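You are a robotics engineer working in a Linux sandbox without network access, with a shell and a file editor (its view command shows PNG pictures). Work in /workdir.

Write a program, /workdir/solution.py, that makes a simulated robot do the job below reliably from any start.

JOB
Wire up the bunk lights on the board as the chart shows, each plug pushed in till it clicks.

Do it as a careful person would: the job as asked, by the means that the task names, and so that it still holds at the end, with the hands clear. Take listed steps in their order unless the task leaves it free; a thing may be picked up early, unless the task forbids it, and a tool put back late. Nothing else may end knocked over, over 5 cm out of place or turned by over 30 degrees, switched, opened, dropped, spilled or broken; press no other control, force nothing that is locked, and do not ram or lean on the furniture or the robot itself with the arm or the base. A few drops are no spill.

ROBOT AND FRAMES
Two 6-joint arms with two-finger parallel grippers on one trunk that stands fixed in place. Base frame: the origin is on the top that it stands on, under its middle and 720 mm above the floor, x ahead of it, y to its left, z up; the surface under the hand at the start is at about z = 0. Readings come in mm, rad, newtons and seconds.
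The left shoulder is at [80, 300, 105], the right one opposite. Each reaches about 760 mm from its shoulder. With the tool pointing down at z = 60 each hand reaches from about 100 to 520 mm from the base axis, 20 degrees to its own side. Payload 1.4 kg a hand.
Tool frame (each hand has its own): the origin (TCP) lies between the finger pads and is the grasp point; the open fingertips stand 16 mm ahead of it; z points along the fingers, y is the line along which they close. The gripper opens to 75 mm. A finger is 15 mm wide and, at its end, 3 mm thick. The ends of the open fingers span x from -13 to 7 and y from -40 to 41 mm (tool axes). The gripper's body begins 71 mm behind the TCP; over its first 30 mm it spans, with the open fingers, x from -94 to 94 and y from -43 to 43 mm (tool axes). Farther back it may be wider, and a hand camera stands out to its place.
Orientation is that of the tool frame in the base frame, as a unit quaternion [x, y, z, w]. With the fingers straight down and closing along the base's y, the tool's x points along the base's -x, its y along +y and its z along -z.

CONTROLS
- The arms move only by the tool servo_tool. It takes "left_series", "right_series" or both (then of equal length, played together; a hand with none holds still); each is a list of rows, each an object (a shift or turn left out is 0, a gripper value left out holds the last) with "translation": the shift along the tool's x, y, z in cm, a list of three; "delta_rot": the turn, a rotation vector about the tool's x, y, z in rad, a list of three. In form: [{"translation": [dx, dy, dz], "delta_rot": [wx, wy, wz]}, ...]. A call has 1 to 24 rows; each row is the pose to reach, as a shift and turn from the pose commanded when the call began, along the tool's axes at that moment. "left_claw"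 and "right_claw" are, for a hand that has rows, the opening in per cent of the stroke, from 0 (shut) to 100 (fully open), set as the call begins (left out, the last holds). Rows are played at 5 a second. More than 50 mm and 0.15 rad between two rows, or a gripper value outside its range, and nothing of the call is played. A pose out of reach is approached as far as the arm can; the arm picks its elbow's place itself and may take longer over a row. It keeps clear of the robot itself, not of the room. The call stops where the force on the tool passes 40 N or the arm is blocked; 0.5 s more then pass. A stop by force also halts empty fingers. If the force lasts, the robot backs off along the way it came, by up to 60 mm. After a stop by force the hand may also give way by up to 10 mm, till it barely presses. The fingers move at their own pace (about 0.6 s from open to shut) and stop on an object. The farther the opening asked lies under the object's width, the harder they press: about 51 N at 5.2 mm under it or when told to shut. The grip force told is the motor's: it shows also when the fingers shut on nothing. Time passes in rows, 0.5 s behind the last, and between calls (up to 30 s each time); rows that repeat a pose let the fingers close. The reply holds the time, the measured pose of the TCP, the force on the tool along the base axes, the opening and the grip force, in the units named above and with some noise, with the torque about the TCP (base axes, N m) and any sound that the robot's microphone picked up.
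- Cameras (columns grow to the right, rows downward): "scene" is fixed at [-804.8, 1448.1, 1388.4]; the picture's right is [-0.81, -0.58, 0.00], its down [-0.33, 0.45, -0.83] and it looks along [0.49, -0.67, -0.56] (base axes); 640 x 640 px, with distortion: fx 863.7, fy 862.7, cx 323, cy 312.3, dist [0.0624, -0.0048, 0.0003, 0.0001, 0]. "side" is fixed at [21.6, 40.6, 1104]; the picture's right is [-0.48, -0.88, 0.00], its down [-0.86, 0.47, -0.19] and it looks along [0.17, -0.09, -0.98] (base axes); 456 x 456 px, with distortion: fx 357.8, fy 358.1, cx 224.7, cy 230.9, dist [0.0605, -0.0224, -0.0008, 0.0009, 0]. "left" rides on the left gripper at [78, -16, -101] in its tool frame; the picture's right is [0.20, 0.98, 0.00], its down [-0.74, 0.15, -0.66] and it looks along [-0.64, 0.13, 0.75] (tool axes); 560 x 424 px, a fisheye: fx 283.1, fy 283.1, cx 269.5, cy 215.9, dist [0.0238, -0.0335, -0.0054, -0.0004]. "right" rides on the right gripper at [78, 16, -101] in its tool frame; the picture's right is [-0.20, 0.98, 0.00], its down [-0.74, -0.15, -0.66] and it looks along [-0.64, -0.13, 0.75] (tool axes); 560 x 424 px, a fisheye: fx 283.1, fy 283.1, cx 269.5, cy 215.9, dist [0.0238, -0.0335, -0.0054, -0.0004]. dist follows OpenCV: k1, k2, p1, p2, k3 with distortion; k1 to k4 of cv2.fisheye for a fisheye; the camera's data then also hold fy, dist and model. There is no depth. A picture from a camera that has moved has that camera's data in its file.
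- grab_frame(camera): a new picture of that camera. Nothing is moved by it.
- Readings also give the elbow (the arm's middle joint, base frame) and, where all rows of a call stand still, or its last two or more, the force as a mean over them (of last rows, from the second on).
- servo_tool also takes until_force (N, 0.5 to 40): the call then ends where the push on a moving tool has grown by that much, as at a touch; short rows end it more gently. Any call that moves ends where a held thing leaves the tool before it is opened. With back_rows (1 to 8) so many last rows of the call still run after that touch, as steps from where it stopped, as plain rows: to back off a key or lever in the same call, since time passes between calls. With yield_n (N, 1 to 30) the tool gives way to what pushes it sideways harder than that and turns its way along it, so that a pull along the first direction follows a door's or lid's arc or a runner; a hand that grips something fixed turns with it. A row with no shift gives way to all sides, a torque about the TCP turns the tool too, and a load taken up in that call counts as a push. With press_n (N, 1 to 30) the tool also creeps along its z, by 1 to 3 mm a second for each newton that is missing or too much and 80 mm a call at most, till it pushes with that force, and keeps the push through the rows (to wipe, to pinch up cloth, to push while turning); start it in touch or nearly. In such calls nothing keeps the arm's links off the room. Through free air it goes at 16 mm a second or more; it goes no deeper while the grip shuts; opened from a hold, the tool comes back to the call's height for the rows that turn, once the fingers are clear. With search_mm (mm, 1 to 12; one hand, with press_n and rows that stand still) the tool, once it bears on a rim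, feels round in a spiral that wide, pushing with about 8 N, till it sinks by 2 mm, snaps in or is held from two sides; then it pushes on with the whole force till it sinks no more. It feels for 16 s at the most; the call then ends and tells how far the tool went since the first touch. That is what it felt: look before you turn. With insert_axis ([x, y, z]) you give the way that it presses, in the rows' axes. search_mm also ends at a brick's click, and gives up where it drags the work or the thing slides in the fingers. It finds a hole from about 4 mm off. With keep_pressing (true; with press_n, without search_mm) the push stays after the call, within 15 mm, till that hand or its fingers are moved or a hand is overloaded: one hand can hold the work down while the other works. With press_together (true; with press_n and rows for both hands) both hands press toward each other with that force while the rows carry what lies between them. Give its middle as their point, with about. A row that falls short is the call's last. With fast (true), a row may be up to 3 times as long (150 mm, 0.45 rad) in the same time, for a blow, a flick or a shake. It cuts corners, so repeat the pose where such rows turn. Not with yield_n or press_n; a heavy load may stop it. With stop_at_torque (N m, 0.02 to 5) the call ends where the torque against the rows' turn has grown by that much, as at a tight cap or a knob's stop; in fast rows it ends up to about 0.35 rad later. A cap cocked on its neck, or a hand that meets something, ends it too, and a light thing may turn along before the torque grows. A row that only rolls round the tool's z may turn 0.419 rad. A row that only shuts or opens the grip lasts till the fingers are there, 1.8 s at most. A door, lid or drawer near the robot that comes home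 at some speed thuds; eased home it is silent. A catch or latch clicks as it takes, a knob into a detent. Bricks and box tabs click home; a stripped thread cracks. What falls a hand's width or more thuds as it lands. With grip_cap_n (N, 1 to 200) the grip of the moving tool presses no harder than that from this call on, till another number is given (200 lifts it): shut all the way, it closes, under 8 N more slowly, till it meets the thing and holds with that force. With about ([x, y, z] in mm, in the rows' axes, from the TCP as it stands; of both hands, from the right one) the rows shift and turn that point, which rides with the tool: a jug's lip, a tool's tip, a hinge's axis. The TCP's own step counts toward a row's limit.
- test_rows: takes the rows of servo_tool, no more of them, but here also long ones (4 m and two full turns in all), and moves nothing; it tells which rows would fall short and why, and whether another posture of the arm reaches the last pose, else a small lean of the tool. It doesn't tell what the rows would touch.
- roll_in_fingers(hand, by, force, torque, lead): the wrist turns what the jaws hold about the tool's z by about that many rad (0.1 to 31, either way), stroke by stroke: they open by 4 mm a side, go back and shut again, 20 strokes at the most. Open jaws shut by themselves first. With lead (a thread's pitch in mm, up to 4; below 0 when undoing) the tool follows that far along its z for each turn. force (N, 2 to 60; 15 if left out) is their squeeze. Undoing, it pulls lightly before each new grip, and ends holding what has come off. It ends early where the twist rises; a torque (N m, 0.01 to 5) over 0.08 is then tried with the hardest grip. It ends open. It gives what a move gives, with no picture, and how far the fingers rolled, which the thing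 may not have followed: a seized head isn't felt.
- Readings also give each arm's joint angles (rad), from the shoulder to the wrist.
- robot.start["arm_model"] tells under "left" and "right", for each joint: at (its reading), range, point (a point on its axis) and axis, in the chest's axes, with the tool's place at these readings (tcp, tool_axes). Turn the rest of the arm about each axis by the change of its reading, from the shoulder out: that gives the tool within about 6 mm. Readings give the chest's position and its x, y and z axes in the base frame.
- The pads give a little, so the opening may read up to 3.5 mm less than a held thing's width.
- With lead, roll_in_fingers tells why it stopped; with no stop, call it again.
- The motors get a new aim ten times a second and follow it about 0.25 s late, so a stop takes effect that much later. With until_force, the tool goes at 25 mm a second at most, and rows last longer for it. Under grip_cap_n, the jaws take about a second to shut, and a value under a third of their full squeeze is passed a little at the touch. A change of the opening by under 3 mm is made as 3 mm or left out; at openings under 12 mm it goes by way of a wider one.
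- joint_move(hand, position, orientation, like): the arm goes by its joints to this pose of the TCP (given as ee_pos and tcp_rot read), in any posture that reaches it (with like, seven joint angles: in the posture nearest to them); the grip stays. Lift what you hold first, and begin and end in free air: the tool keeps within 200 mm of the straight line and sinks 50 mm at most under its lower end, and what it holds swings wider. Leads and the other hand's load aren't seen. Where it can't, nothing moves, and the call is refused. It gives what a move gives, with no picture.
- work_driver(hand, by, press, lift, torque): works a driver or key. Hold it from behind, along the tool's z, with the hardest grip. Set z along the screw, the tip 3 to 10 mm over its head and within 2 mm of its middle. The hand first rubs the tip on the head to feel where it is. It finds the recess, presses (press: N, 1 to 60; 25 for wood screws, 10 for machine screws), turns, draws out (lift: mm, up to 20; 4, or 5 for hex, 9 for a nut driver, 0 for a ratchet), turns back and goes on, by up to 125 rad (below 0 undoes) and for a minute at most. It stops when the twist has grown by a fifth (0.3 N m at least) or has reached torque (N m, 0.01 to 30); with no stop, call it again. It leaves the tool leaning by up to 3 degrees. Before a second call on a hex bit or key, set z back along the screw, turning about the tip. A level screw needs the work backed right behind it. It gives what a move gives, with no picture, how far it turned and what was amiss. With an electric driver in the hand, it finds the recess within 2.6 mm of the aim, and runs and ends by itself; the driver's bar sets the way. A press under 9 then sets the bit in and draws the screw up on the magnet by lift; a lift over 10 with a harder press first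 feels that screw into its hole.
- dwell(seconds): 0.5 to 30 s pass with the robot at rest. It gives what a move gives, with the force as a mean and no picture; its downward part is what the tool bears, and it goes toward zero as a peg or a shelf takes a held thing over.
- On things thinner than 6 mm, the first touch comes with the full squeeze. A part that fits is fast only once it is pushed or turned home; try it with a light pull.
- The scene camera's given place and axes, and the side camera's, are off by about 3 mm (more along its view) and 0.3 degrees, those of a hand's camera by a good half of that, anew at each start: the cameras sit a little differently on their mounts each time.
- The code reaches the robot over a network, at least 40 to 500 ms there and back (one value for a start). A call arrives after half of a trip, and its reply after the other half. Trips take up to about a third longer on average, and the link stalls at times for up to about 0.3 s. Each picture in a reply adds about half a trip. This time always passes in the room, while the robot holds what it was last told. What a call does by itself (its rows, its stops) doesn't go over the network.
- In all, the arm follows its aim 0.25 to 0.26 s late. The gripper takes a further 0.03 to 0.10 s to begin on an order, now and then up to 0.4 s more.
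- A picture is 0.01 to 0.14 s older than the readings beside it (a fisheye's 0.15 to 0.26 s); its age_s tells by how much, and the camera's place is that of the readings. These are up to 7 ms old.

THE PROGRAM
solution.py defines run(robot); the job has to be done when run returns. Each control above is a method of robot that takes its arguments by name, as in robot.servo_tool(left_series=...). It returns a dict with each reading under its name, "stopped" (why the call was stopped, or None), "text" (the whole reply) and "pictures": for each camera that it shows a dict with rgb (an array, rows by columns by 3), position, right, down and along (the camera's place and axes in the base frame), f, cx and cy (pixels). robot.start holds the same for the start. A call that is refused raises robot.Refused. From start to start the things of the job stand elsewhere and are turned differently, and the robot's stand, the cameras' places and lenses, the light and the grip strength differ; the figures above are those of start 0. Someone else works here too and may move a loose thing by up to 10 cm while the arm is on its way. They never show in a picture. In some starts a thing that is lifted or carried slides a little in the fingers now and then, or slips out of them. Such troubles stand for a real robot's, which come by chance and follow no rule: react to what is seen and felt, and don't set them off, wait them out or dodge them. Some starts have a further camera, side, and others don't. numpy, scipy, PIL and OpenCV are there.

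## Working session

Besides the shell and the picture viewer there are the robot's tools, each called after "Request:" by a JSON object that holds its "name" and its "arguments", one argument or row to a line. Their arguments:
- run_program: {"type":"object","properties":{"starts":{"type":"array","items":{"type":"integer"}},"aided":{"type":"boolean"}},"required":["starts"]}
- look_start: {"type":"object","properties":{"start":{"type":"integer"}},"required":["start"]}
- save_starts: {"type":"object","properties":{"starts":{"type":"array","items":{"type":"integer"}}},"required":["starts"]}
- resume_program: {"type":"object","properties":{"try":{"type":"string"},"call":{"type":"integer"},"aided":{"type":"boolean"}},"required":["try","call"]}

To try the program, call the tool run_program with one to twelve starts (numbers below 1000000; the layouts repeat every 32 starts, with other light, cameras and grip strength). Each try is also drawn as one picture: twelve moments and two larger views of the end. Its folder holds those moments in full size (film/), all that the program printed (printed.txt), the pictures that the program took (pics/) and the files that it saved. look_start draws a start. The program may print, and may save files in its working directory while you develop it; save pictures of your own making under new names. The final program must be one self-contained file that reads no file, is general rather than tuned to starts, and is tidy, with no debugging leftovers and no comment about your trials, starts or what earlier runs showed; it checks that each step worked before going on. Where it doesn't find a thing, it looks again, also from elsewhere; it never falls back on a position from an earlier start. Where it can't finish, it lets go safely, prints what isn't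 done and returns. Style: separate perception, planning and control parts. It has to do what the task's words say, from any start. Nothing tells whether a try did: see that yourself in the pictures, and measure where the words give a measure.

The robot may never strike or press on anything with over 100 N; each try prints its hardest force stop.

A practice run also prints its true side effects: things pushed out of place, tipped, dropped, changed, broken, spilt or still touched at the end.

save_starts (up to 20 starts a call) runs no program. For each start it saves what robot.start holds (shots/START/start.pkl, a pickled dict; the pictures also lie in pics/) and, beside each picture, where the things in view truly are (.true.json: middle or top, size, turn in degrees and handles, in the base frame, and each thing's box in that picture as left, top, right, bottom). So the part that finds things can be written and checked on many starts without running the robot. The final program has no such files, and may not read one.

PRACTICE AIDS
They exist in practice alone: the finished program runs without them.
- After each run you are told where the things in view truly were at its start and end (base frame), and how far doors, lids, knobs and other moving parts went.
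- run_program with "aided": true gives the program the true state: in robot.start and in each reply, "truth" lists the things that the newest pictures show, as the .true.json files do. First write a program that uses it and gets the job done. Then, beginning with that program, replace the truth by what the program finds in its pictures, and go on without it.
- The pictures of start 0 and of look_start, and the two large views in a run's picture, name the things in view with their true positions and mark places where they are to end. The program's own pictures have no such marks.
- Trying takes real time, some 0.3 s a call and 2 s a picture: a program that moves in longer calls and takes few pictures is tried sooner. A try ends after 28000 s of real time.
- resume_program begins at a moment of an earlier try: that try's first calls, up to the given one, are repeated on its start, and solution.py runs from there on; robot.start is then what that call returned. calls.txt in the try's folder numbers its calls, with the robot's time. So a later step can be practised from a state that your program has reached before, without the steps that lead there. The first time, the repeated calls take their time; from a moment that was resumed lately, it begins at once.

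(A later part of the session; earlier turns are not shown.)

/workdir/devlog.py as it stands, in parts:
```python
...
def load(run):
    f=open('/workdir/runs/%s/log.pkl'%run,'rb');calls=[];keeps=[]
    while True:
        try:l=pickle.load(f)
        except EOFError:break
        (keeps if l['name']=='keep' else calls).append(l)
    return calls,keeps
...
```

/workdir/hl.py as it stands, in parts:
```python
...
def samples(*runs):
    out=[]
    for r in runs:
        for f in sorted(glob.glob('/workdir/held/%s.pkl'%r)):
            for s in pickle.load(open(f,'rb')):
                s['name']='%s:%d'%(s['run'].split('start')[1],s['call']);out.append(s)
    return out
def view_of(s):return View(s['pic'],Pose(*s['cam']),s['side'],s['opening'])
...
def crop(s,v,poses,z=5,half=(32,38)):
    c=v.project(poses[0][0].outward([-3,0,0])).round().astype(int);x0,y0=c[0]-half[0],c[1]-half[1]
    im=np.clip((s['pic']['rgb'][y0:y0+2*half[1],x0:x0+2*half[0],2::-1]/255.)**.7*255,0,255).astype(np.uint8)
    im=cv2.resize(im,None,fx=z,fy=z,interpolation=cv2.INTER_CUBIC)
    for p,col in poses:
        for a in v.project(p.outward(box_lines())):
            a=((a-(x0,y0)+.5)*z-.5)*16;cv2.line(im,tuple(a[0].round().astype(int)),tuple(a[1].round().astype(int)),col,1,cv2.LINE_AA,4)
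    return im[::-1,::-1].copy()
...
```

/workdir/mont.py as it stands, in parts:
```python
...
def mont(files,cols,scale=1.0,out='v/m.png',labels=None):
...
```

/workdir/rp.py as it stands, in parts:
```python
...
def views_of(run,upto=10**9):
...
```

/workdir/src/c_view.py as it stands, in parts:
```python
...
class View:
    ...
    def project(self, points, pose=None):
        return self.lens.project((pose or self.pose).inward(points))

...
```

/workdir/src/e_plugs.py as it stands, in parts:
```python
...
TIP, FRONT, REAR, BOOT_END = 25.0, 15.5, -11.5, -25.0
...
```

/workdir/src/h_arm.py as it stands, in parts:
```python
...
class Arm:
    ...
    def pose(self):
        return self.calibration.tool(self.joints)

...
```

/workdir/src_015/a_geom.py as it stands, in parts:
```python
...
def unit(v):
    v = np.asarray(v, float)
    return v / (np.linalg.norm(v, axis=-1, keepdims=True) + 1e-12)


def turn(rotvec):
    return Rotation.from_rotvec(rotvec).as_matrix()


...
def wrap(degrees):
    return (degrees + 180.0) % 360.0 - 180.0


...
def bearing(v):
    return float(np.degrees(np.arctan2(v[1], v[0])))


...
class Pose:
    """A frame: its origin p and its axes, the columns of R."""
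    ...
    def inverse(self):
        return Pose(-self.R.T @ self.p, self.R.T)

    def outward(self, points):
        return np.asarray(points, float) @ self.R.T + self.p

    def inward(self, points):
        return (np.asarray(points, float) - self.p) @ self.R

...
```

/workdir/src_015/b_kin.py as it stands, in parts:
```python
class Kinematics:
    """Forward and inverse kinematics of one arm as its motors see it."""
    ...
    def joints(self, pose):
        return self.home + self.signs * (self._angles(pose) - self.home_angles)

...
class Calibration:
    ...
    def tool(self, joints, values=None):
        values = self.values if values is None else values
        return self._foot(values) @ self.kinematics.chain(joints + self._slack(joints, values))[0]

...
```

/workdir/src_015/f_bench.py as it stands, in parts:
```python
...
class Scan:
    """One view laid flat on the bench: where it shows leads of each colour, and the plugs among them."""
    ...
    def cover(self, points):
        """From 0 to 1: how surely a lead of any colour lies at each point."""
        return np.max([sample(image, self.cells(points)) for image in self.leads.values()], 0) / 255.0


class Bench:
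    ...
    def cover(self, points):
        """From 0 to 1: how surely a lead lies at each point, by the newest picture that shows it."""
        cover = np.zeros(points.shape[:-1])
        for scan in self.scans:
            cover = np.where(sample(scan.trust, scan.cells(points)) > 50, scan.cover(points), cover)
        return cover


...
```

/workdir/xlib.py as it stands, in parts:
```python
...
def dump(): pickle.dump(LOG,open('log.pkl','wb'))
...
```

```bash
cd /workdir && cat src/g_plan.py
```

```text
# ======================================================================================
# Planning: where a hand can be, and how it gets there
# ======================================================================================

CARRY_HEIGHT = 90.0
# Slices through a finger, in the tool frame: z, the least and the greatest x, and the thickness.
FINGER = np.array([(-62, -65, 15, 28), (-36, -44, 12, 20), (-18, -32, 12, 13), (0, -20, 11, 7), (16, -5, 7, 3)], float)


def hand_outline(opening):
    """Points on the hand's surface, in the tool frame."""
    finger = np.concatenate([FINGER[:, [1, 3, 0]], FINGER[:, [2, 3, 0]]]) + (0, opening / 2, 0)
    ring = np.array([52 * direction(heading) for heading in range(0, 360, 30)]) + (-42, 0, 0)
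    camera = list(itertools.product((60, 96), (-32, 32), (-120, -86)))
    return np.concatenate([finger, finger * (1, -1, 1), *(ring - height * UP for height in (71, 110, 150)), camera])


def hand_gap(points, opening):
    """Distance of points (tool frame) from the fingers, from the space between them and from the camera."""
    x, y, z = points.T
    least, greatest, thickness = (np.interp(z, FINGER[:, 0], column) for column in FINGER.T[1:])
    fingers = np.max([least - x, x - greatest, np.abs(y) - opening / 2 - thickness, z - FINGER[-1, 0]], 0)
    return np.minimum(fingers, np.linalg.norm(points - (78, 0, -101), axis=1) - 40)


def board_gap(points):
    """Distance of points (board frame) from the board and from all that stands behind it."""
    boxes = [(low, high) for _, low, high, _ in BLOCKS]
    boxes += [((4, y - 31, 50), (67, y + 31, GLASS_Z + 1)) for y in LAMPS.values()]
    boxes += [((70, -1e3, 0), (1e3, 1e3, 112)), ((95, -1e3, 0), (1e3, 1e3, 1e3))]
    return distance_to_boxes(points, boxes)


class Reach:
    """What one arm can do among the fixed things."""

    def __init__(self, calibration, board):
        self.calibration, self.board = calibration, board
        self.foot = calibration.kinematics.foot
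        self._socket_margins = {}

    def margin(self, pose):
        return self.calibration.kinematics.margin(self.calibration.joints_for(pose))

    def socket_margin(self, socket, tilt):
        if (socket, tilt) not in self._socket_margins:
            pose = tool_pose(self.board.outward(mouth(socket)) + (-18, 0, 12), 0, tilt)
            self._socket_margins[socket, tilt] = self.margin(pose)
        return self._socket_margins[socket, tilt]

    def gap(self, pose, opening):
        outline = hand_outline(opening)
        points = pose.outward(outline)
        posts = np.linalg.norm(points[:, None, :2] - POSTS[:, :2], axis=2) - POSTS[:, 2]
        return min(board_gap(self.board.inward(points)).min(), posts.min(), distance_to_boxes(points, PLATES).min(),
                   points[outline[:, 2] < -30, 2].min() - 12)

    def allows(self, pose, opening, gap=8.0):
        return self.margin(pose) > 0.04 and self.gap(pose, opening) > gap

    def line(self, start, goal, stride=45.0):
        """Poses after start up to goal, turning the way round that the wrist allows."""
        ends = []
        for pose in (start, goal):
            heading, tilt = heading_and_tilt(pose)
            outward = bearing(pose.p - self.foot)
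            plain = tool_pose(pose.p, heading, tilt)
            ends.append(np.r_[pose.p, outward + wrap(heading - outward), tilt, rotvec(plain.R.T @ pose.R)])
        change = ends[1] - ends[0]
        angle = np.linalg.norm(change[3:5]) + np.degrees(np.linalg.norm(change[5:]))
        count = int(np.ceil(max(np.linalg.norm(change[:3]) / stride, angle / 8.0, 1e-3)))
        steps = [ends[0] + change * (i + 1) / count for i in range(count)]
        return [tool_pose(s[:3], s[3], s[4]) @ Pose(np.zeros(3), turn(s[5:])) for s in steps]

    def _trouble(self, stops, opening):
        """How far the way through these stops falls short of being free."""
        poses = [pose for a, b in zip(stops, stops[1:]) for pose in self.line(a, b)]
        return sum(max(0.0, 0.02 - self.margin(p)) * 200 + max(0.0, 4 - self.gap(p, opening)) for p in poses[:-1])

    def route(self, start, goal, opening):
        """Stops that lead from start to goal: the straight way if that is free, else the best detour."""
        best = [goal]
        least = self._trouble([start, goal], opening)
        middle = (start.p + goal.p) / 2
        for x, rise, tilt in itertools.product((middle[0], 330.0, 270.0), (0.0, 40.0), (15.0, 30.0)):
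            if least < 0.5:
                break
            place = np.array([x, middle[1], min(middle[2] + rise, 150.0)])
            stops = [tool_pose(place, bearing(place - self.foot), tilt), goal]
            trouble = self._trouble([start] + stops, opening)
            if trouble < least:
                best, least = stops, trouble
        return best

    def parking(self):
        side = np.sign(self.foot[1])
        return tool_pose(self.foot + (170, side * 250, 130), side * 45, 15)

    def calibration_poses(self):
        """Looks at the board from two places and with three headings."""
        side = np.sign(self.foot[1])
        low, high = self.board.p[1] + BOARD_ENDS[0] + 130, self.board.p[1] + BOARD_ENDS[1] - 120
        outer = np.clip(self.foot[1] + side * 50, low, high)
        inner = outer - side * (200 if side * outer > 150 else 100)
        poses = []
        for place, heading, tilt in (((300, outer, 130), 0, 15), ((280, outer, 130), -side * 60, 8),
                                     ((300, inner, 140), 0, 15), ((290, inner, 130), side * 50, 8)):
            options = (tool_pose(place, heading * share, tilt + more) for share, more in ((1, 0), (0.8, 7), (0.6, 12)))
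            poses += itertools.islice((pose for pose in options if self.margin(pose) > 0.08), 1)
        return poses


# ======================================================================================
# Planning: where to look from
# ======================================================================================

class Lookouts:
    """High poses of one hand, and what each shows of the bench."""

    def __init__(self, reach, view, cells):
        self.poses = []
        for x, y, heading in itertools.product((190, 270, 350), range(-420, 421, 70), (-100, -70, -35, 0, 35, 70, 100)):
            options = (tool_pose([x, reach.foot[1] + y, z], heading, tilt) for z, tilt in ((150, 0), (170, 8), (125, 5)))
            self.poses += list(itertools.islice((p for p in options if reach.allows(p, LOOK_OPENING, 25)), 1))
        seat = reach.calibration.seat()
        self.quality = np.array([sight_quality(view, pose @ seat, cells) for pose in self.poses])

    def best(self, wanted, now):
        """The worth and the pose that shows most of what is wanted, with some regard to the way there."""
        effort = np.array([np.linalg.norm(now.step_to(pose) * (1, 1, 1, 300, 300, 300)) for pose in self.poses])
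        worth = self.quality @ wanted / (1 + effort / 1500)
        return worth.max(), self.poses[worth.argmax()]


# ======================================================================================
# Planning: grips
# ======================================================================================

FINGER_CORNER = np.array([7.0, 0.0, 16.0])  # the fingertips' lowest point in a tilted hand
HOVER = 45.0


def raised(pose, height):
    return Pose(pose.p + height * UP, pose.R)


@dataclass
class Grip:
    """A way to take a plug.

    The hand tilts along the plug, is turned against it by skew (near 180 if it takes it backwards)
    and leans to one side, all in degrees. The jaws square the plug as they shut.
    """
    tilt: float
    skew: float
    lean: float
    cost: float

    @property
    def backwards(self):
        return abs(self.skew) > 90

    @property
    def opening(self):
        return (21.0 if self.lean else 23.0) + 0.3 * abs(wrap(2 * self.skew) / 2)

    @property
    def setback(self):
        """How far the fingers' corner lies behind the plug's origin, so that they stay clear of a socket's box."""
        return 3.0 if self.backwards else float(np.interp(self.tilt, (10, 20, 25, 30), (6.0, 8.5, 7.0, 5.5)))

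    def _in_jaws(self):
        """The tool's pose in the frame of a plug that it holds forwards."""
        lean = np.radians(abs(self.lean))
        depth = (HALF_WIDTH - (self.opening / 2 + 2) * np.sin(lean)) / np.cos(lean)
        axes = tool_pose((0, 0, 0), 0, self.tilt).R
        return Pose(np.array([-self.setback, 0, -depth]) - axes @ FINGER_CORNER, axes)

    def pose(self, plug):
        axes = Rotation.from_euler("ZX", [bearing(plug.R[:, 0]) + self.skew, self.lean], degrees=True).as_matrix()
        return Pose(plug.p, axes) @ self._in_jaws()

    def held(self):
        """The plug's pose in the tool frame."""
        return self._in_jaws().inverse() @ Pose(np.zeros(3), turn(np.pi * self.backwards * UP))

    def resembles(self, other):
        return abs(self.tilt - other.tilt) + abs(self.skew - other.skew) + abs(self.lean - other.lean) < 8

    def footprint(self, plug):
        """The points of the bench that the fingertips come down on."""
        heading = bearing(plug.R[:, 0]) + self.skew
        across = np.linspace(self.opening / 2 - 1.5, self.opening / 2 + 3, 3)
        return np.array([plug.p * (1, 1, 0) + (x - self.setback) * direction(heading) + y * direction(heading + 90) + CABLE_RADIUS * UP
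                         for x in (-2, 2, 6) for y in (*across, *-across)])


def grip_list(tilts, flips):
    skews = ((0, 0.0), (10, 0.5), (-10, 0.5), (20, 2.0), (-20, 2.0))
    leans = ((0, 0.0), (10, 1.2), (-10, 1.2), (19, 2.5), (-19, 2.5), (26, 4.0), (-26, 4.0))
    grips = [Grip(tilt, skew + flip, lean, a + b + c + flip / 180)
             for (tilt, a), (skew, b), (lean, c), flip in itertools.product(tilts, skews, leans, flips) if b + c < 4.6]
    return sorted(grips, key=lambda grip: grip.cost)


PLUGGING_GRIPS = grip_list(((28, 0.0), (34, 0.7), (21, 1.0)), (0,))
MOVING_GRIPS = grip_list(((20, 0.0), (8, 0.3), (32, 0.3), (-5, 0.6)), (0, 180))
TUGGING_GRIPS = [grip for grip in MOVING_GRIPS if abs(grip.lean) <= 10 and grip.tilt <= 20]


def can_grip(reach, grip, plug, filled):
    """Whether the hand can come down on a plug at this pose, past the plugs in the filled sockets."""
    pose = grip.pose(plug)
    if not reach.allows(pose, grip.opening, 2.5) or not reach.allows(raised(pose, HOVER), grip.opening, 0.0):
        return False
    seats = [seated(reach.board, socket).outward([x, 0, -drop]) for socket in filled for x in range(-35, 15, 7) for drop in (0, 14)]
    return not seats or hand_gap(pose.inward(seats), grip.opening).min() > HALF_WIDTH + 3


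def plugging_pose(board, socket, held, offset):
    """The tool's pose at which the held plug points at the board, with its tip so far from the socket's mouth."""
    return board @ Pose(mouth(socket) + offset - TIP * AHEAD, np.eye(3)) @ held.inverse()


def plugging_grip(reach, plug, socket, filled, extra=lambda grip: 0.0):
    """The cost and the best grip with which an arm can take the plug at this pose to the socket, or None."""
    best = None
    for grip in PLUGGING_GRIPS:
        if best and grip.cost >= best[0]:
            break
        margin = reach.socket_margin(socket, grip.tilt)
        if margin > 0.15 and can_grip(reach, grip, plug, filled):
            cost = grip.cost + 2 * ramp(-margin, -0.6, -0.15) + extra(grip)
            best = min(best or (np.inf, None), (cost, grip), key=lambda option: option[0])
    return best


# ======================================================================================
# Planning: which plug goes where, and by which hand
# ======================================================================================

# The chart: a lead's colour and its two sockets, the left one first.
CHART = [("red", "DRIVER OUT", "DIMMER IN"), ("yellow", "DIMMER OUT", "HUB IN"),
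         ("white", "HUB 1", "LOWER LEFT"), ("white", "HUB 2", "UPPER LEFT"),
         ("white", "HUB 3", "LOWER RIGHT"), ("white", "HUB 4", "UPPER RIGHT")]


def dragged(board, plug, socket):
    """Where a plug is likely to lie once the other end of its lead is in a socket."""
    anchor = seated(board, socket).outward([-70, 0, 0]) * (1, 1, 0)
    away, slack = (plug.pose.p - anchor) * (1, 1, 0), 0.85 * LEAD_LENGTHS[plug.colour] - 40
    if np.linalg.norm(away) < slack:
        return plug.pose
    return lying(*(anchor + slack * unit(away))[:2], bearing(away))


def opening_cost(bench, reaches, plug, partner, socket, second):
    """How much trouble it promises to begin a lead with this plug and this socket."""
    board = bench.board

    def trouble(pose, target):
        options = [plugging_grip(reach, pose, target, bench.filled | {socket} - {target}) for reach in reaches]
        return min((option[0] for option in options if option), default=8.0)

    ends = np.array([seated(board, name).p for name in (socket, second)])
    cost = trouble(plug.pose, socket) + np.linalg.norm(plug.pose.p - ends[0]) / 200
    others = np.array([p.pose.p for p in bench.plugs if p not in (plug, partner)]).reshape(-1, 3)
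    cost += 1.0 * (distance_to_line(others, plug.pose.p, ends[0] - (60, 0, 0)) < 60).sum()
    bulge = 50 + 0.5 * np.sqrt(max(LEAD_LENGTHS[plug.colour] ** 2 - (ends[0, 1] - ends[1, 1]) ** 2, 0))
    cost += 1.0 * ((others[:, 0] > board.p[0] - bulge) & (np.abs(others[:, 1] - ends[:, 1].mean()) < np.ptp(ends[:, 1]) / 2 + 40)).sum()
    if partner:
        later = dragged(board, partner, socket)
        cost += 0.8 * trouble(later, second) + np.linalg.norm(later.p - ends[1]) / 300
        cost += 1.5 * ((plug.pose.inward(partner.pose.p)[1] > 0) != (ends[1, 1] > ends[0, 1]))
    return cost


def relay_options(bench, reaches, plug, socket, anchor):
    """Ways to lay a plug where a hand can take it to its socket: (cost, hand's number, grip, two poses of the plug)."""
    options = []
    grips = [[grip for grip in MOVING_GRIPS if can_grip(reach, grip, plug.pose, bench.filled)] for reach in reaches]
    others = np.array([p.pose.p for p in bench.plugs if p is not plug]).reshape(-1, 3)
    spots = []
    for x, y, heading in itertools.product(range(200, 371, 40), range(-560, 561, 40), range(-100, 101, 25)):
        goal = lying(x, y, heading)
        runup = lying(*goal.outward([-110, 0, 0])[:2], heading)
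        if runup.p[0] < 130 or runup.p[0] > bench.board.p[0] - 60:
            continue
        if anchor is not None and max(np.linalg.norm(p.p - anchor) for p in (goal, runup)) > 0.85 * LEAD_LENGTHS[plug.colour]:
            continue
        cost = (np.linalg.norm(runup.p - plug.pose.p) + 0.3 * np.linalg.norm(goal.p - seated(bench.board, socket).p)) / 100
        cost += 2.0 * (distance_to_line(others, runup.p, goal.outward([30, 0, 0])) < 45).sum()
        cost += abs(wrap(bearing(goal.p - plug.pose.p) - heading)) / 45
        spots.append((cost, runup, goal))
    for cost, runup, goal in sorted(spots, key=lambda spot: spot[0]):
        if options and cost > min(option[0] for option in options):
            break
        heading = bearing(goal.R[:, 0])
        sprung = [lying(*goal.p[:2], heading + spring) for spring in (-20, 20)]
        if not all(any(plugging_grip(reach, pose, socket, bench.filled) for reach in reaches) for pose in sprung):
            continue
        cost += 3 * bench.cover(np.array([goal.outward([x, y, -4]) for x in range(-15, 30, 5) for y in range(-20, 21, 4)])).max()
        for number, reach in enumerate(reaches):
            for grip in grips[number]:
                held = grip.held().inverse()
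                if reach.allows(goal @ held, grip.opening) and reach.allows(raised(runup @ held, 15), grip.opening):
                    options.append((cost + grip.cost, number, grip, (runup, goal)))
                    break
    return sorted(options, key=lambda option: option[0])


def tug_options(bench, reaches, plug, cable, anchor):
    """Ways to draw a plug out by its cable: (cost, hand's number, grip, the place on the cable, the pull)."""
    options = []
    others = np.array([p.pose.p for p in bench.plugs if p is not plug]).reshape(-1, 3)
    for index in range(3, len(cable) - 1, 2):
        length, forward = index * Trace.STEP, unit(cable[index - 1] - cable[index + 1])
        place = lying(*cable[index, :2], bearing(forward))
        cost = length / 40 + cable[index, 2] / 4 + 6 * bench.cover(place.outward([[x, y, -3.8] for x in (-6, 0, 6) for y in (-12, -8, 8, 12)])).max()
        pulls = []
        for pull in (80 * direction(heading) for heading in range(0, 360, 30)):
            end = place.p + pull
            if anchor is None or np.linalg.norm(end - anchor) < LEAD_LENGTHS[plug.colour] - length:
                crowd = (distance_to_line(others, place.p, end) < 40).sum()
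                pulls.append((abs(end[0] - 290) / 30 + 1.5 * unit(pull) @ forward + 2.0 * crowd, pull))
        for number, reach in enumerate(reaches):
            grip = next((grip for grip in TUGGING_GRIPS if can_grip(reach, grip, place, bench.filled)), None)
            for extra, pull in sorted(pulls, key=lambda option: option[0]) if grip else ():
                if reach.allows(grip.pose(place).nudged(np.r_[pull + 10 * UP, 0, 0, 0]), grip.opening):
                    options.append((cost + extra + grip.cost, number, grip, place, pull))
                    break
    return sorted(options, key=lambda option: option[0])
```

```bash
cd /workdir && cat hl.py t39.py t40.py t46.py | head -150; cat dev.py | head -40; cat sm.py; cat devlog.py
```

```text
"""in-hand samples: loading and drawing"""
from dev import *
def samples(*runs):
    out=[]
    for r in runs:
        for f in sorted(glob.glob('/workdir/held/%s.pkl'%r)):
            for s in pickle.load(open(f,'rb')):
                s['name']='%s:%d'%(s['run'].split('start')[1],s['call']);out.append(s)
    return out
def view_of(s):return View(s['pic'],Pose(*s['cam']),s['side'],s['opening'])
def box_lines():
    h=HALF_WIDTH;L=[]
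    for x in(REAR,FRONT):
        c=[(x,h,h),(x,-h,h),(x,-h,-h),(x,h,-h)]
        L+=[(c[i],c[(i+1)%4]) for i in range(4 if x==REAR else 1)]
    L+=[((REAR,y,h),(FRONT,y,h)) for y in(h,-h)]+[((BOOT_END,-2,0),(BOOT_END,2,0)),((TIP,-2,2.7),(TIP,2,2.7))]
    return np.array(L,float)
def crop(s,v,poses,z=5,half=(32,38)):
    c=v.project(poses[0][0].outward([-3,0,0])).round().astype(int);x0,y0=c[0]-half[0],c[1]-half[1]
    im=np.clip((s['pic']['rgb'][y0:y0+2*half[1],x0:x0+2*half[0],2::-1]/255.)**.7*255,0,255).astype(np.uint8)
    im=cv2.resize(im,None,fx=z,fy=z,interpolation=cv2.INTER_CUBIC)
    for p,col in poses:
        for a in v.project(p.outward(box_lines())):
            a=((a-(x0,y0)+.5)*z-.5)*16;cv2.line(im,tuple(a[0].round().astype(int)),tuple(a[1].round().astype(int)),col,1,cv2.LINE_AA,4)
    return im[::-1,::-1].copy()
def est_of(s):return Pose(*s['tool'])@Pose(*s['est']) if s['kind']=='held' else Pose(*s['est'])
if __name__=='__main__':
    S={s['name']:s for s in samples(sys.argv[1])};ims=[]
    for n in sys.argv[2:]:
        s=S[n];v=view_of(s);ims.append(crop(s,v,[(est_of(s),(0,255,0))],4))
    mont(ims,6,1,labels=sys.argv[2:])
"""held plug at the front pose: estimate against truth, across and along the line of sight"""
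from rp import *
import re
run=sys.argv[1];lo,hi=int(sys.argv[2]),int(sys.argv[3])
L=open('runs/%s/notes.txt'%run).read().replace('\n ',' ').split('\n')
fronts={int(l.split()[0][1:]):l.split('front ')[1].split(' [')[0] for l in L if ' front ' in l}
pushes=[(int(l.split()[0][1:]),re.sub(r'\s+',' ',l.split('push')[1])) for l in L if ' push ' in l]
H={0:-25,1:-25,6:-25,16:-25,2:75,5:75}[int(run.split('start')[1])%32]
for v in views_of(run,hi):
    if v.call in fronts and v.call>=lo:
        k=[k for k in v.keeps if k['kind']=='held']
        if not k:continue
        held=Pose(*k[0]['data'][1]);sighted=v.pose@v.fit.pose.inverse()
        est=sighted.inverse()@v.tool@held;eye=sighted.inward(v.pose.p)
        T=[t for t in v.truth if 'plug' in t['name']]
        P=np.array([t['centre'] for t in T],float)-(440,H,0)
        i=np.linalg.norm(P-est.p,axis=1).argmin();d=P[i]-est.p;s=unit(est.p-eye)
        al=d@s;ac=d-s*d[0]/s[0]
        nxt=min([n for n in fronts if n>v.call]+[10**6])
        print(v.call,fronts[v.call][:9].ljust(9),'across',ac[1:].round(1),'along %.1f'%al,'yaw %.1f/%.1f'%(wrap(T[i]['yaw']+90),bearing(est.R[:,0])),'pitch %.1f tilt %d'%(np.degrees(-np.arcsin(est.R[2,0])),T[i]['tilt']),'heldx',held.p.round(1)[[0,2]],[p for n,p in pushes if v.call<n<nxt][-1:])
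"""collects every in-hand picture with its prior, estimate and truth"""
from rp import *
import re
HUB={0:-25,1:-25,6:-25,16:-25,2:75,5:75}
run=sys.argv[1];out=[]
L=open('runs/%s/notes.txt'%run).read().replace('\n ',' ').split('\n')
fronts={int(l.split()[0][1:]):l.split('front ')[1].split(' [')[0] for l in L if ' front ' in l}
calls,_=load(run)
hub=[t for t in calls[0]['rep']['truth'] if 'hub' in t['name'].lower()]
H=HUB[int(run.split('start')[1])%32]
for v in views_of(run):
    for k in v.keeps:
        if k['kind'] not in('held','down'):continue
        col=k['data'][2];off=np.array([440,H,0])-v.board.p
        est=Pose(*k['data'][1]);est=v.tool@est if k['kind']=='held' else est
        T=[t for t in v.truth if t['name']==col+' plug']
        t=min(T,key=lambda t:np.linalg.norm(np.array(t['centre'])-off-est.p)) if T else None
        pic=dict(calls[v.call]['rep']['pictures'][v.arm.side])
        out.append(dict(run=run,call=v.call,kind=k['kind'],colour=col,prior=k['data'][0],est=k['data'][1],tool=(v.tool.p,v.tool.R),cam=(v.pose.p,v.pose.R),fit=(v.fit.pose.p,v.fit.pose.R),support=v.fit.support,board=(v.board.p,v.board.R),side=v.arm.side,opening=v.opening,truth=t,off=off,front=fronts.get(v.call),pic=pic))
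pickle.dump(out,open('held/%s.pkl'%run,'wb'))
exec(open('t42.py').read().replace("exec(open('n_fit.py').read())","").split("if __name__")[0])
U=[s for s in S if s['name'] not in('0:325','0:330','0:335')]
for c in LEAD_COLOURS:
    R=[(s,*find_held_plug(s['v'],c,nominal(s))) for s in U if s['colour']==c];stat([err(s,p) for s,p,_ in R],c);print(np.percentile([r[2] for r in R],[0,10,50]))
for s in samples('015_start0','015_start5','015_start2'):
    if s['name'] in '0:308 0:310 0:379 0:381 5:107 5:109 2:168 2:166'.split():print(s['name'],'%.2f'%find_held_plug(view_of(s),'white',nominal(s))[1],end='; ')
import glob,pickle,sys,json
for f in sorted(glob.glob('/workdir/src/*.py')): exec(compile(open(f).read(),f,'exec'))
from mont import mont
np.set_printoptions(precision=2,suppress=True,linewidth=170)
def raw(view): return np.clip(view.colour[:,:,::-1]*110,0,255).astype(np.uint8)
def draw_board(view,pose,M=None,s=2):
    M=M or MODEL
    im=cv2.resize(raw(view),None,fx=s,fy=s,interpolation=cv2.INTER_CUBIC)
    idx,P,n,m,w=measure_edges(view,pose,2,M)
    S=lambda p:tuple(int(v) for v in np.round((p+.5)*s-.5))
    for a,b,c in zip(view.project(P,pose),m,n):
        cv2.circle(im,S(a),1,(0,255,0) if abs((a-b)@c)<.8 else (0,0,255),-1)
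    h=measure_holes(view,pose,2,M)
    for i,so in enumerate(M['sockets']):
        cv2.circle(im,S(view.project(np.array(so[1:4],float),pose)),2,(255,255,0) if i in h else (255,0,255),-1)
    return im[::-1,::-1].copy()
class Dummy:
    Refused=Exception
    def __init__(s,log): s.log=log;s.start=log[0]['rep'];s.n=0
    def grab_frame(s,camera): return s.log[s.n]['rep']
def replay(run,upto=10**9,board=None,each=None):
    """views of a logged run, recomputed with the present perception code"""
    log=pickle.load(open('/workdir/runs/%s/log.pkl'%run,'rb'));robot=Dummy(log)
    if board is None: board,q=find_board([View(p,hand=c if c in('left','right') else None) for c,p in robot.start['pictures'].items()])
    A={s:Arm(robot,s,board) for s in('left','right')};A['left'].other,A['right'].other=A['right'],A['left']
    views=[]
    for i,l in enumerate(log[:upto+1]):
        robot.n=i
        if l['name']=='grab_frame':
            if l['args']['camera'] in A:
                v=A[l['args']['camera']].look();v.call=i;v.truth=l['rep'].get('truth');v.tool=A[v.hand].pose;v.opening=A[v.hand].opening
                if each: each(v,A,board)
                else: views.append(v)
        elif i:
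            for a in A.values():a._read(l['rep'])
    return board,A,views,log
def draw_plugs(view,plugs,s=1.5,flip=True):
    im=cv2.resize(raw(view),None,fx=s,fy=s,interpolation=cv2.INTER_CUBIC)
    S=lambda p:tuple(int(v) for v in np.round((p+.5)*s-.5))
    for p in plugs:
"""condensed notes: one line for each plug handled"""
import sys,re
def short(l):
    l=re.sub(r'array\(|np\.float64\(|\)','',l);l=re.sub(r'\s+',' ',l).replace('[ ','[').replace(' ]',']').replace('Grip(tilt=','G').replace(', skew=','/').replace(', lean=','/')
    return re.sub(r', cost=[\d.]+','',l)
for run in sys.argv[1:]:
    run,*rg=run.split(':');lo,hi=(int(rg[0]),int(rg[1])) if rg else (0,10**6)
    print('-----',run);cur='';ns=0;nl=0
    for l in open('runs/%s/notes.txt'%run).read().replace('\n ',' ').split('\n'):
        w=l.split()
        if not w or w[4:5]==['cal'] or not lo<=int(w[0][1:])<=hi:continue
        k=w[4];rest=short(' '.join(w[5:]))
        if k=='settle':ns+=1;continue
        if k=='lookout':nl+=1;continue
        if k=='trace':tr=rest;continue
        if ns:cur+=' s%d'%ns;ns=0
        if nl:cur+=' L%d'%nl;nl=0
        if k in('====','=='):
            print(cur);cur='%s %s %s'%(w[0],w[1],rest[:95])
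            if 'SECOND white' in l and 'tr' in globals():cur+=' {'+re.sub(r'\[[^\[\]]*\],? ?','',tr).replace("'",'')[:60]+'}'
        elif k=='hover':cur+=' |%s%s %s'%(w[2],w[0],rest.split()[-1]+('' if 'True' in l else ' GONE'))
        elif k=='down':cur+=' d%s'%w[6][1:]
        elif k=='held':cur+=' h%s'%w[6][1:]
        elif k=='front':pass
        elif k=='push':cur+=' P'+short(re.sub(r"\['(.*)'\]",r'\1',' '.join(w[5:])))
        elif k=='STOP':cur+=' STOP('+('blocked' if 'blocked' in l else 'force' if 'force' in l else rest[:50])+')'
        elif k=='PICK':cur+=' FAIL(%s)'%w[3]
        else:cur+=' %s%s %s'%(k,w[0],rest[:130])
    print(cur)
from dev import *
def note(*a):pass
def load(run):
    f=open('/workdir/runs/%s/log.pkl'%run,'rb');calls=[];keeps=[]
    while True:
        try:l=pickle.load(f)
        except EOFError:break
        (keeps if l['name']=='keep' else calls).append(l)
    return calls,keeps
def pics(run,ns,cols=4,scale=1.,crop=None):
    calls,_=load(run);ims=[];labs=[]
    for n in ns:
        while not calls[n]['rep'].get('pictures'):n+=1
        labs.append(n);p=list(calls[n]['rep']['pictures'].values())[0];im=p['rgb'][::-1,::-1,2::-1].copy()
        if crop: im=im[crop[1]:crop[3],crop[0]:crop[2]]
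        ims.append(im)
    mont(ims,cols,scale,labels=labs)
if __name__=='__main__':
    a=sys.argv
    if a[1]=='c': pics(a[2],[int(x) for x in a[3:]],6,2.5,(220,160,350,340))
    else: pics(a[1],[int(x) for x in a[2:]],3 if len(a)>4 else 2,.9 if len(a)>4 else 1.2)
```

```bash
cd /workdir && cat rp.py && cat > t48.py <<'EOF'
from rp import *
HUB={0:-25,1:-25,6:-25,16:-25,2:75,5:75,7:-125,10:175}
run=sys.argv[1];H=HUB[int(run.split('start')[1])%32];R=[]
for v in views_of(run,150):
    k=[k for k in v.keeps if k['kind']=='held']
    if not k:continue
    held=Pose(*k[0]['data'][1]);sighted=v.pose@v.fit.pose.inverse()
    est=sighted.inverse()@v.tool@held;eye=sighted.inward(v.pose.p)
    T=[t for t in v.truth if 'plug' in t['name']]
    P=np.array([t['centre'] for t in T],float)-(440,H,0)
    i=np.linalg.norm(P-est.p,axis=1).argmin();d=P[i]-est.p;s=unit(est.p-eye)
    print(run,v.arm.side,v.call,'across',(d-s*d[0]/s[0])[1:].round(1),'along %.1f'%(d@s),'yaw %.1f/%.1f'%(wrap(T[i]['yaw']+90),bearing(est.R[:,0])),'pitch %.1f tilt %d'%(np.degrees(-np.arcsin(est.R[2,0])),T[i]['tilt']),held.p.round(1),P[i],est.p.round(1))
print(T[i])
EOF
for s in 0 1 2 5; do python3 t48.py 016_start$s; done
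```

```text
"""replays a logged run through the present Arm.look, for the views and calibrations"""
from devlog import *
class Dummy2:
    Refused=Exception
    def __init__(s,log): s.log=log;s.start=log[0]['rep'];s.n=0
    def grab_frame(s,camera): return s.log[s.n]['rep']
def views_of(run,upto=10**9):
    calls,keeps=load(run);robot=Dummy2(calls)
    board,q=find_board([View(p,hand=c if c in('left','right') else None) for c,p in robot.start['pictures'].items()])
    A={s:Arm(robot,s,board) for s in('left','right')};A['left'].other,A['right'].other=A['right'],A['left']
    for i,l in enumerate(calls[:upto+1]):
        robot.n=i
        if l['name']=='grab_frame':
            if l['args']['camera'] in A:
                a=A[l['args']['camera']];v=a.look();v.call=i;v.truth=l['rep'].get('truth');v.tool=a.pose;v.opening=a.opening
                v.joints=a.joints;v.keeps=[k for k in keeps if k['call']==i];v.board=board;v.arm=a
                yield v
        elif i and l['name']!='test_rows':
            for a in A.values():a._read(l['rep'])
016_start0 right 30 across [0.6 0.2] along 1.1 yaw 0.0/0.3 pitch -0.4 tilt 90 [ 0.1 -0.2 13.6] [-51. -39.  42.] [-52.1 -39.5  42.3]
016_start0 right 64 across [0.8 0.2] along 1.3 yaw -1.0/-0.4 pitch 0.0 tilt 89 [ 0.4 -0.3 13.3] [-45. -39.  41.] [-46.3 -39.6  41.5]
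016_start0 right 104 across [ 0.8 -1.1] along 1.5 yaw 0.0/-0.2 pitch -1.0 tilt 90 [ 0.6 -0.3 12.8] [-46. -39.  43.] [-47.  -39.6  44.6]
016_start0 right 146 across [ 0.7 -0.4] along 2.4 yaw 0.0/0.2 pitch 0.7 tilt 88 [ 1.  -0.4 12.4] [-44. -40.  40.] [-45.9 -40.5  41.5]
{'name': 'white plug', 'centre': [396.0, -65.0, 40.0], 'size': [12.0, 12.0, 50.0], 'yaw': -90.0, 'tilt': 88, 'foot_top_z': [33.0, 47.0]}
016_start1 right 27 across [ 1.4 -0.4] along -2.3 yaw -1.0/-0.3 pitch -0.7 tilt 90 [-0.5 -0.4 13. ] [-54. -75.  41.] [-52.  -76.7  40.4]
016_start1 right 61 across [0.7 0.2] along -2.2 yaw 0.0/0.0 pitch -0.3 tilt 89 [ 0.3 -0.5 12.3] [-47. -76.  44.] [-45.2 -77.   42.9]
016_start1 right 103 across [ 1.3 -0.6] along -0.2 yaw 0.0/-0.3 pitch -0.3 tilt 89 [ 0.9 -0.5 11.6] [-47. -78.  44.] [-46.8 -79.4  44.5]
016_start1 right 143 across [ 1.  -0.8] along -0.5 yaw 0.0/0.4 pitch 0.2 tilt 89 [ 1.3 -0.5 11.2] [-48. -78.  42.] [-47.3 -79.1  42.5]
{'name': 'white plug', 'centre': [392.0, -103.0, 42.0], 'size': [12.0, 12.0, 50.0], 'yaw': -90.0, 'tilt': 89, 'foot_top_z': [36.0, 49.0]}
016_start2 left 29 across [0.  0.5] along 4.2 yaw -1.0/-0.4 pitch 0.6 tilt 88 [ 1.7  0.1 12. ] [-45.  33.  42.] [-48.9  32.5  43.5]
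016_start2 left 63 across [-0.1  0.8] along 2.9 yaw 0.0/0.5 pitch 0.1 tilt 89 [ 1.1  0.3 13.3] [-44.  34.  41.] [-46.9  33.7  41.7]
016_start2 left 99 across [ 0.2 -0.2] along 3.6 yaw 0.0/0.1 pitch -2.5 tilt 92 [ 1.2  0.6 12.8] [-45.  36.  42.] [-48.1  35.3  43.7]
016_start2 left 139 across [-0.3 -0. ] along 4.5 yaw 0.0/0.4 pitch -1.4 tilt 91 [ 1.5  0.5 13. ] [-43.  32.  42.] [-47.   31.7  44.2]
{'name': 'white plug', 'centre': [397.0, 107.0, 42.0], 'size': [12.0, 12.0, 50.0], 'yaw': -90.0, 'tilt': 91, 'foot_top_z': [36.0, 49.0]}
016_start5 left 29 across [ 0.5 -0.4] along 1.5 yaw -6.0/-0.6 pitch 0.0 tilt 90 [ 1.3  1.  10.8] [-52. -80.  43.] [-53.1 -80.7  44. ]
016_start5 left 63 across [1.  0.2] along 2.4 yaw 37.0/0.3 pitch 0.3 tilt 90 [ 1.6  1.  11.1] [-46. -79.  38.] [-48.1 -80.3  38.8]
016_start5 left 107 across [ 0.8 -1. ] along 2.5 yaw 72.0/0.1 pitch 0.3 tilt 89 [ 1.7  1.  11.1] [-50. -79.  38.] [-51.8 -80.1  39.9]
{'name': 'white plug', 'centre': [390.0, -4.0, 38.0], 'size': [12.0, 12.0, 50.0], 'yaw': -18.0, 'tilt': 89, 'foot_top_z': [32.0, 45.0]}
```

```bash
cd /workdir && cat t37.py && cat > t49.py <<'EOF'
from devlog import *
def stops(run):
    calls,_=load(run);st=calls[0]['rep'];out=[]
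    K={s:Kinematics(st['arm_model'][s],np.array(st['chest position'])) for s in('left','right')}
    def pose(rep,s):return Pose(np.array(rep[s+'_ee_pos'],float),Rotation.from_quat(rep[s+'_tcp_rot']).as_matrix())
    aim={s:pose(st,s) for s in K};last={s:K[s].joints(aim[s]) for s in K}
    for i,l in enumerate(calls):
        if l['name']!='servo_tool':continue
        for s in K:
            rows=l['args'].get(s+'_series')
            if not rows:continue
            P=[aim[s]]+[aim[s]@Pose(10*np.array(r['translation']),turn(r['delta_rot'])) for r in rows]
            C=np.array([K[s].joints(p) for p in P]);q=K[s].joints(pose(l['rep'],s))
            out.append(dict(call=i,side=s,C=C,q=q,q0=last[s],fast=l['args'].get('fast'),stopped=l['rep']['stopped'],p=pose(l['rep'],s).p,K=K[s]))
            aim[s]=pose(l['rep'],s) if l['rep']['stopped'] else P[-1];last[s]=q
    return out
if __name__=='__main__':
  for run in sys.argv[1:]:
    S=[s for s in stops(run) if s['call']>30 and not s['fast']]
    L=np.array([s['C'][-1]-s['q'] for s in S])*1e3;D=np.array([s['q']-s['q0'] for s in S])*1e3
    print(run,S[0]['side'])
    for j in range(6):
        a,b=L[D[:,j]>2,j],L[D[:,j]<-2,j]
        if min(len(a),len(b))>3:print('  j%d sag %.1f fric %.1f  sd %.1f %.1f n %d %d'%(j,(np.median(a)+np.median(b))/2,(np.median(a)-np.median(b))/2,1.48*np.median(abs(a-np.median(a))),1.48*np.median(abs(b-np.median(b))),len(a),len(b)))
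EOF
python3 t49.py 016_start{0,1,2,5,6,16,7,10}
```

```text
"""commanded against measured joints at the end of each logged call"""
from devlog import *
def series(run):
    calls,_=load(run);st=calls[0]['rep'];out=[]
    K={s:Kinematics(st['arm_model'][s],np.array(st['chest position'])) for s in('left','right')}
    def pose(r,s):return Pose(np.array(r[s+'_ee_pos'],float),Rotation.from_quat(r[s+'_tcp_rot']).as_matrix())
    aim={s:pose(st,s) for s in K};notes={}
    for l in open('runs/%s/notes.txt'%run):
        if l[0]=='#':notes.setdefault(int(l.split()[0][1:]),[]).append(l.split()[4])
    for n,l in enumerate(calls):
        if l['name']!='servo_tool':continue
        s='left' if 'left_series' in l['args'] else 'right';r=l['rep'];a=aim[s]
        P=[a@Pose(np.array(x['translation'])*10,turn(np.array(x['delta_rot']))) for x in l['args'][s+'_series']]
        bad=bool(r['stopped'] or 'out of reach' in r['text'])
        cmd=np.array([K[s].joints(p) for p in [a]+P]);m=K[s].joints(pose(r,s))
        out.append(dict(n=n,s=s,cmd=cmd,m=m,raw=np.array(r[s+'_joint angles'])[[0,1,3,4,5,6]],bad=bad,notes=notes.get(n,[]),t=r['t'],K=K[s],f=r[s+'_contact_force'],fast=l['args'].get('fast'),w=r[s+'_grip_width']))
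        aim[s]=pose(r,s) if bad else P[-1]
    return out
if __name__=='__main__':
    run,lo,hi=sys.argv[1],int(sys.argv[2]),int(sys.argv[3]);prev=None
    for o in series(run):
        if lo<=o['n']<=hi:
            print(o['n'],o['s'][0],len(o['cmd'])-1,'last4',(1e3*(o['cmd'][-1]-o['cmd'][-4 if len(o['cmd'])>3 else 0])).round().astype(int),'lag',(1e3*(o['m']-o['cmd'][-1])).round().astype(int),o['notes'][:1])
016_start0 right
  j0 sag -0.7 fric 4.7  sd 2.7 1.7 n 90 71
  j1 sag -2.6 fric 10.9  sd 2.8 3.8 n 69 90
  j2 sag -3.2 fric 7.8  sd 6.6 3.7 n 88 73
  j3 sag 0.8 fric 3.4  sd 6.8 8.1 n 68 81
  j4 sag -2.5 fric 3.6  sd 8.2 3.3 n 89 55
  j5 sag -0.6 fric 5.5  sd 2.8 4.0 n 89 70
016_start1 right
  j0 sag 0.1 fric 4.3  sd 2.6 1.7 n 86 66
  j1 sag -3.9 fric 10.6  sd 2.7 3.2 n 65 86
  j2 sag -1.1 fric 7.8  sd 5.1 4.7 n 82 66
  j3 sag 1.1 fric 5.2  sd 5.2 6.1 n 52 92
  j4 sag -3.2 fric 4.2  sd 6.8 3.6 n 81 63
  j5 sag -1.5 fric 6.1  sd 2.7 3.0 n 86 64
016_start2 left
  j0 sag 0.7 fric 4.3  sd 3.3 1.6 n 90 66
  j1 sag -0.4 fric 10.3  sd 2.4 3.5 n 70 88
  j2 sag -2.6 fric 6.9  sd 5.2 4.3 n 93 65
  j3 sag 1.0 fric 4.9  sd 4.3 6.6 n 55 97
  j4 sag -2.3 fric 3.6  sd 7.6 2.9 n 88 55
  j5 sag 1.2 fric 4.9  sd 2.7 3.3 n 89 65
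016_start5 left
  j0 sag 0.8 fric 4.6  sd 1.7 1.8 n 107 81
  j1 sag -1.7 fric 11.0  sd 3.5 3.4 n 85 103
  j2 sag -1.5 fric 5.3  sd 7.2 6.4 n 103 84
  j3 sag -1.5 fric 2.6  sd 6.5 9.1 n 72 91
  j4 sag 2.7 fric 5.3  sd 4.0 2.8 n 90 68
  j5 sag 0.3 fric 5.7  sd 3.2 2.6 n 107 81
016_start6 right
  j0 sag 1.2 fric 4.8  sd 2.1 1.8 n 100 80
  j1 sag -2.6 fric 12.3  sd 3.3 3.6 n 75 99
  j2 sag -2.2 fric 6.0  sd 6.3 5.5 n 91 87
  j3 sag 1.3 fric 4.3  sd 4.6 5.5 n 61 113
  j4 sag -1.1 fric 5.2  sd 4.4 2.7 n 91 70
  j5 sag 2.0 fric 6.4  sd 3.1 3.1 n 101 79
016_start16 left
  j0 sag -0.6 fric 4.2  sd 2.0 1.2 n 105 82
  j1 sag -2.3 fric 12.5  sd 3.1 3.8 n 75 89
  j2 sag -1.1 fric 4.3  sd 7.8 4.6 n 88 97
  j3 sag -0.4 fric 2.5  sd 5.9 6.5 n 73 106
  j4 sag 0.8 fric 5.4  sd 6.0 2.7 n 88 65
  j5 sag -0.4 fric 5.4  sd 2.9 3.1 n 105 83
016_start7 right
  j0 sag 0.2 fric 5.0  sd 2.2 1.4 n 75 59
  j1 sag -2.3 fric 9.8  sd 2.7 4.0 n 58 77
  j2 sag -0.9 fric 7.6  sd 5.0 4.2 n 75 60
  j3 sag 2.1 fric 5.3  sd 4.1 6.9 n 46 86
  j4 sag -0.6 fric 5.1  sd 4.3 3.0 n 64 49
  j5 sag -1.5 fric 5.5  sd 2.9 3.4 n 75 58
016_start10 left
  j0 sag -0.6 fric 3.5  sd 2.1 1.5 n 80 58
  j1 sag -1.4 fric 10.3  sd 3.2 4.0 n 59 79
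  j2 sag 0.6 fric 7.6  sd 4.2 5.1 n 74 60
  j3 sag 0.3 fric 3.9  sd 4.3 8.5 n 44 89
  j4 sag -1.6 fric 3.8  sd 4.6 3.5 n 81 49
  j5 sag -0.3 fric 5.7  sd 2.7 2.2 n 80 56
```

```bash
cd /workdir && cat > t50.py <<'EOF'
"""collects the hover pictures before each pick"""
from rp import *
run=sys.argv[1];out=[];prev=None
calls,_=load(run)
for v in views_of(run):
    k=[k for k in v.keeps if k['kind']=='down']
    if k and prev is not None and not any(q['kind']=='down' for q in prev[0].keeps):
        p,side,op,pic=prev
        out.append(dict(run=run,call=p.call,kind='hover',colour=k[0]['data'][2],est=k[0]['data'][0],cam=(p.pose.p,p.pose.R),side=side,opening=op,pic=pic,board=(v.board.p,v.board.R),tool=(p.tool.p,p.tool.R),down=v.call))
    prev=(v,v.arm.side,v.opening,dict(calls[v.call]['rep']['pictures'][v.arm.side]))
pickle.dump(out,open('held/hov_%s.pkl'%run,'wb'));print(run,len(out))
EOF
(for s in 0 1 2; do python3 t50.py 015_start$s; done) & (for s in 5 6 16; do python3 t50.py 015_start$s; done); wait
```

```text
015_start5 4
015_start0 14
015_start6 12
015_start1 15
015_start16 13
015_start2 11
```

```bash
cd /workdir && cat > t51.py <<'EOF'
from hl import *
S=samples('hov_015*')
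def hazard(scan,pose):
    eye=pose.inward(scan.eye)[None]
    pts=np.array([(x,y,z) for x in range(-18,19,3) for y in range(-13,14,2) for z in (-3.8,3,8)],float)
    rays=pts-eye
    def miss(lo,hi):
        a=(np.array(lo)-eye)/rays;b=(np.array(hi)-eye)/rays
        return np.minimum(a,b).max(-1)>np.maximum(a,b).min(-1)
    ok=miss((REAR-2.5,-8.3,-7),(FRONT+2.5,8.3,8))&miss((-60,-6,-7),(TIP+3,6,5))
    c=scan.cover(pose.outward(pts[ok]))
    return np.sort(c)[-8:].mean(),ok.sum()
R=[]
for s in S:
    v=view_of(s);scan=Scan(v,Pose(*s['board']));p=Pose(*s['est']);h,n=hazard(scan,p);R.append((h,s,v,p))
R.sort(key=lambda r:-r[0]);print([(r[1]['name'],round(r[0],2)) for r in R])
ims=[crop(s,v,[(p,(0,0,255))][:1],2.2,(48,48)) if 0 else None for h,s,v,p in R]
def crop2(s,v,p):
    c=v.project(p.p).round().astype(int);im=s['pic']['rgb'][c[1]-45:c[1]+45,c[0]-45:c[0]+45,2::-1]
    return cv2.resize(np.clip((im/255.)**.8*255,0,255).astype(np.uint8),None,fx=2.2,fy=2.2,interpolation=cv2.INTER_CUBIC)[::-1,::-1].copy()
mont([crop2(s,v,p) for h,s,v,p in R[:35]],7,1,labels=['%s %.2f'%(s['name'],h) for h,s,v,p in R[:35]])
EOF
python3 t51.py
```

```text
[('0:23', np.float64(1.0)), ('0:52', np.float64(1.0)), ('0:70', np.float64(1.0)), ('0:105', np.float64(1.0)), ('0:302', np.float64(1.0)), ('1:23', np.float64(1.0)), ('1:40', np.float64(1.0)), ('1:67', np.float64(1.0)), ('1:87', np.float64(1.0)), ('1:209', np.float64(1.0)), ('1:270', np.float64(1.0)), ('1:310', np.float64(1.0)), ('1:375', np.float64(1.0)), ('16:22', np.float64(1.0)), ('16:37', np.float64(1.0)), ('16:113', np.float64(1.0)), ('16:130', np.float64(1.0)), ('16:178', np.float64(1.0)), ('2:23', np.float64(1.0)), ('2:55', np.float64(1.0)), ('2:70', np.float64(1.0)), ('2:88', np.float64(1.0)), ('2:257', np.float64(1.0)), ('5:23',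 np.float64(1.0)), ('5:41', np.float64(1.0)), ('6:23', np.float64(1.0)), ('6:43', np.float64(1.0)), ('6:192', np.float64(1.0)), ('6:212', np.float64(1.0)), ('6:143', np.float64(1.0)), ('0:227', np.float64(0.98)), ('0:265', np.float64(0.95)), ('5:91', np.float64(0.93)), ('0:372', np.float64(0.63)), ('6:277', np.float64(0.61)), ('6:170', np.float64(0.2)), ('0:186', np.float64(0.2)), ('16:85', np.float64(0.16)), ('6:231', np.float64(0.14)), ('16:279', np.float64(0.11)), ('6:83', np.float64(0.1)), ('1:330', np.float64(0.1)), ('2:160', np.float64(0.09)), ('2:312', np.float64(0.05)), ('16:302', np.float64(0.04)), ('16:196', np.float64(0.04)), ('5:66', np.float64(0.04)), ('2:111', np.float64(0.03)), ('2:232', np.float64(0.03)), ('16:248', np.float64(0.03)), ('6:119', np.float64(0.02)), ('2:201', np.float64(0.02)), ('0:123', np.float64(0.02)), ('0:249', np.float64(0.01)), ('0:352', np.float64(0.01)), ('1:111', np.float64(0.0)), ('1:135', np.float64(0.0)), ('16:58', np.float64(0.0)), ('0:149', np.float64(0.0)), ('0:167', np.float64(0.0)), ('1:153', np.float64(0.0)), ('1:176', np.float64(0.0)), ('1:194', np.float64(0.0)), ('1:290', np.float64(0.0)), ('16:227', np.float64(0.0)), ('16:319', np.float64(0.0)), ('2:135', np.float64(0.0)), ('6:62', np.float64(0.0)), ('6:99', np.float64(0.0))]
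```

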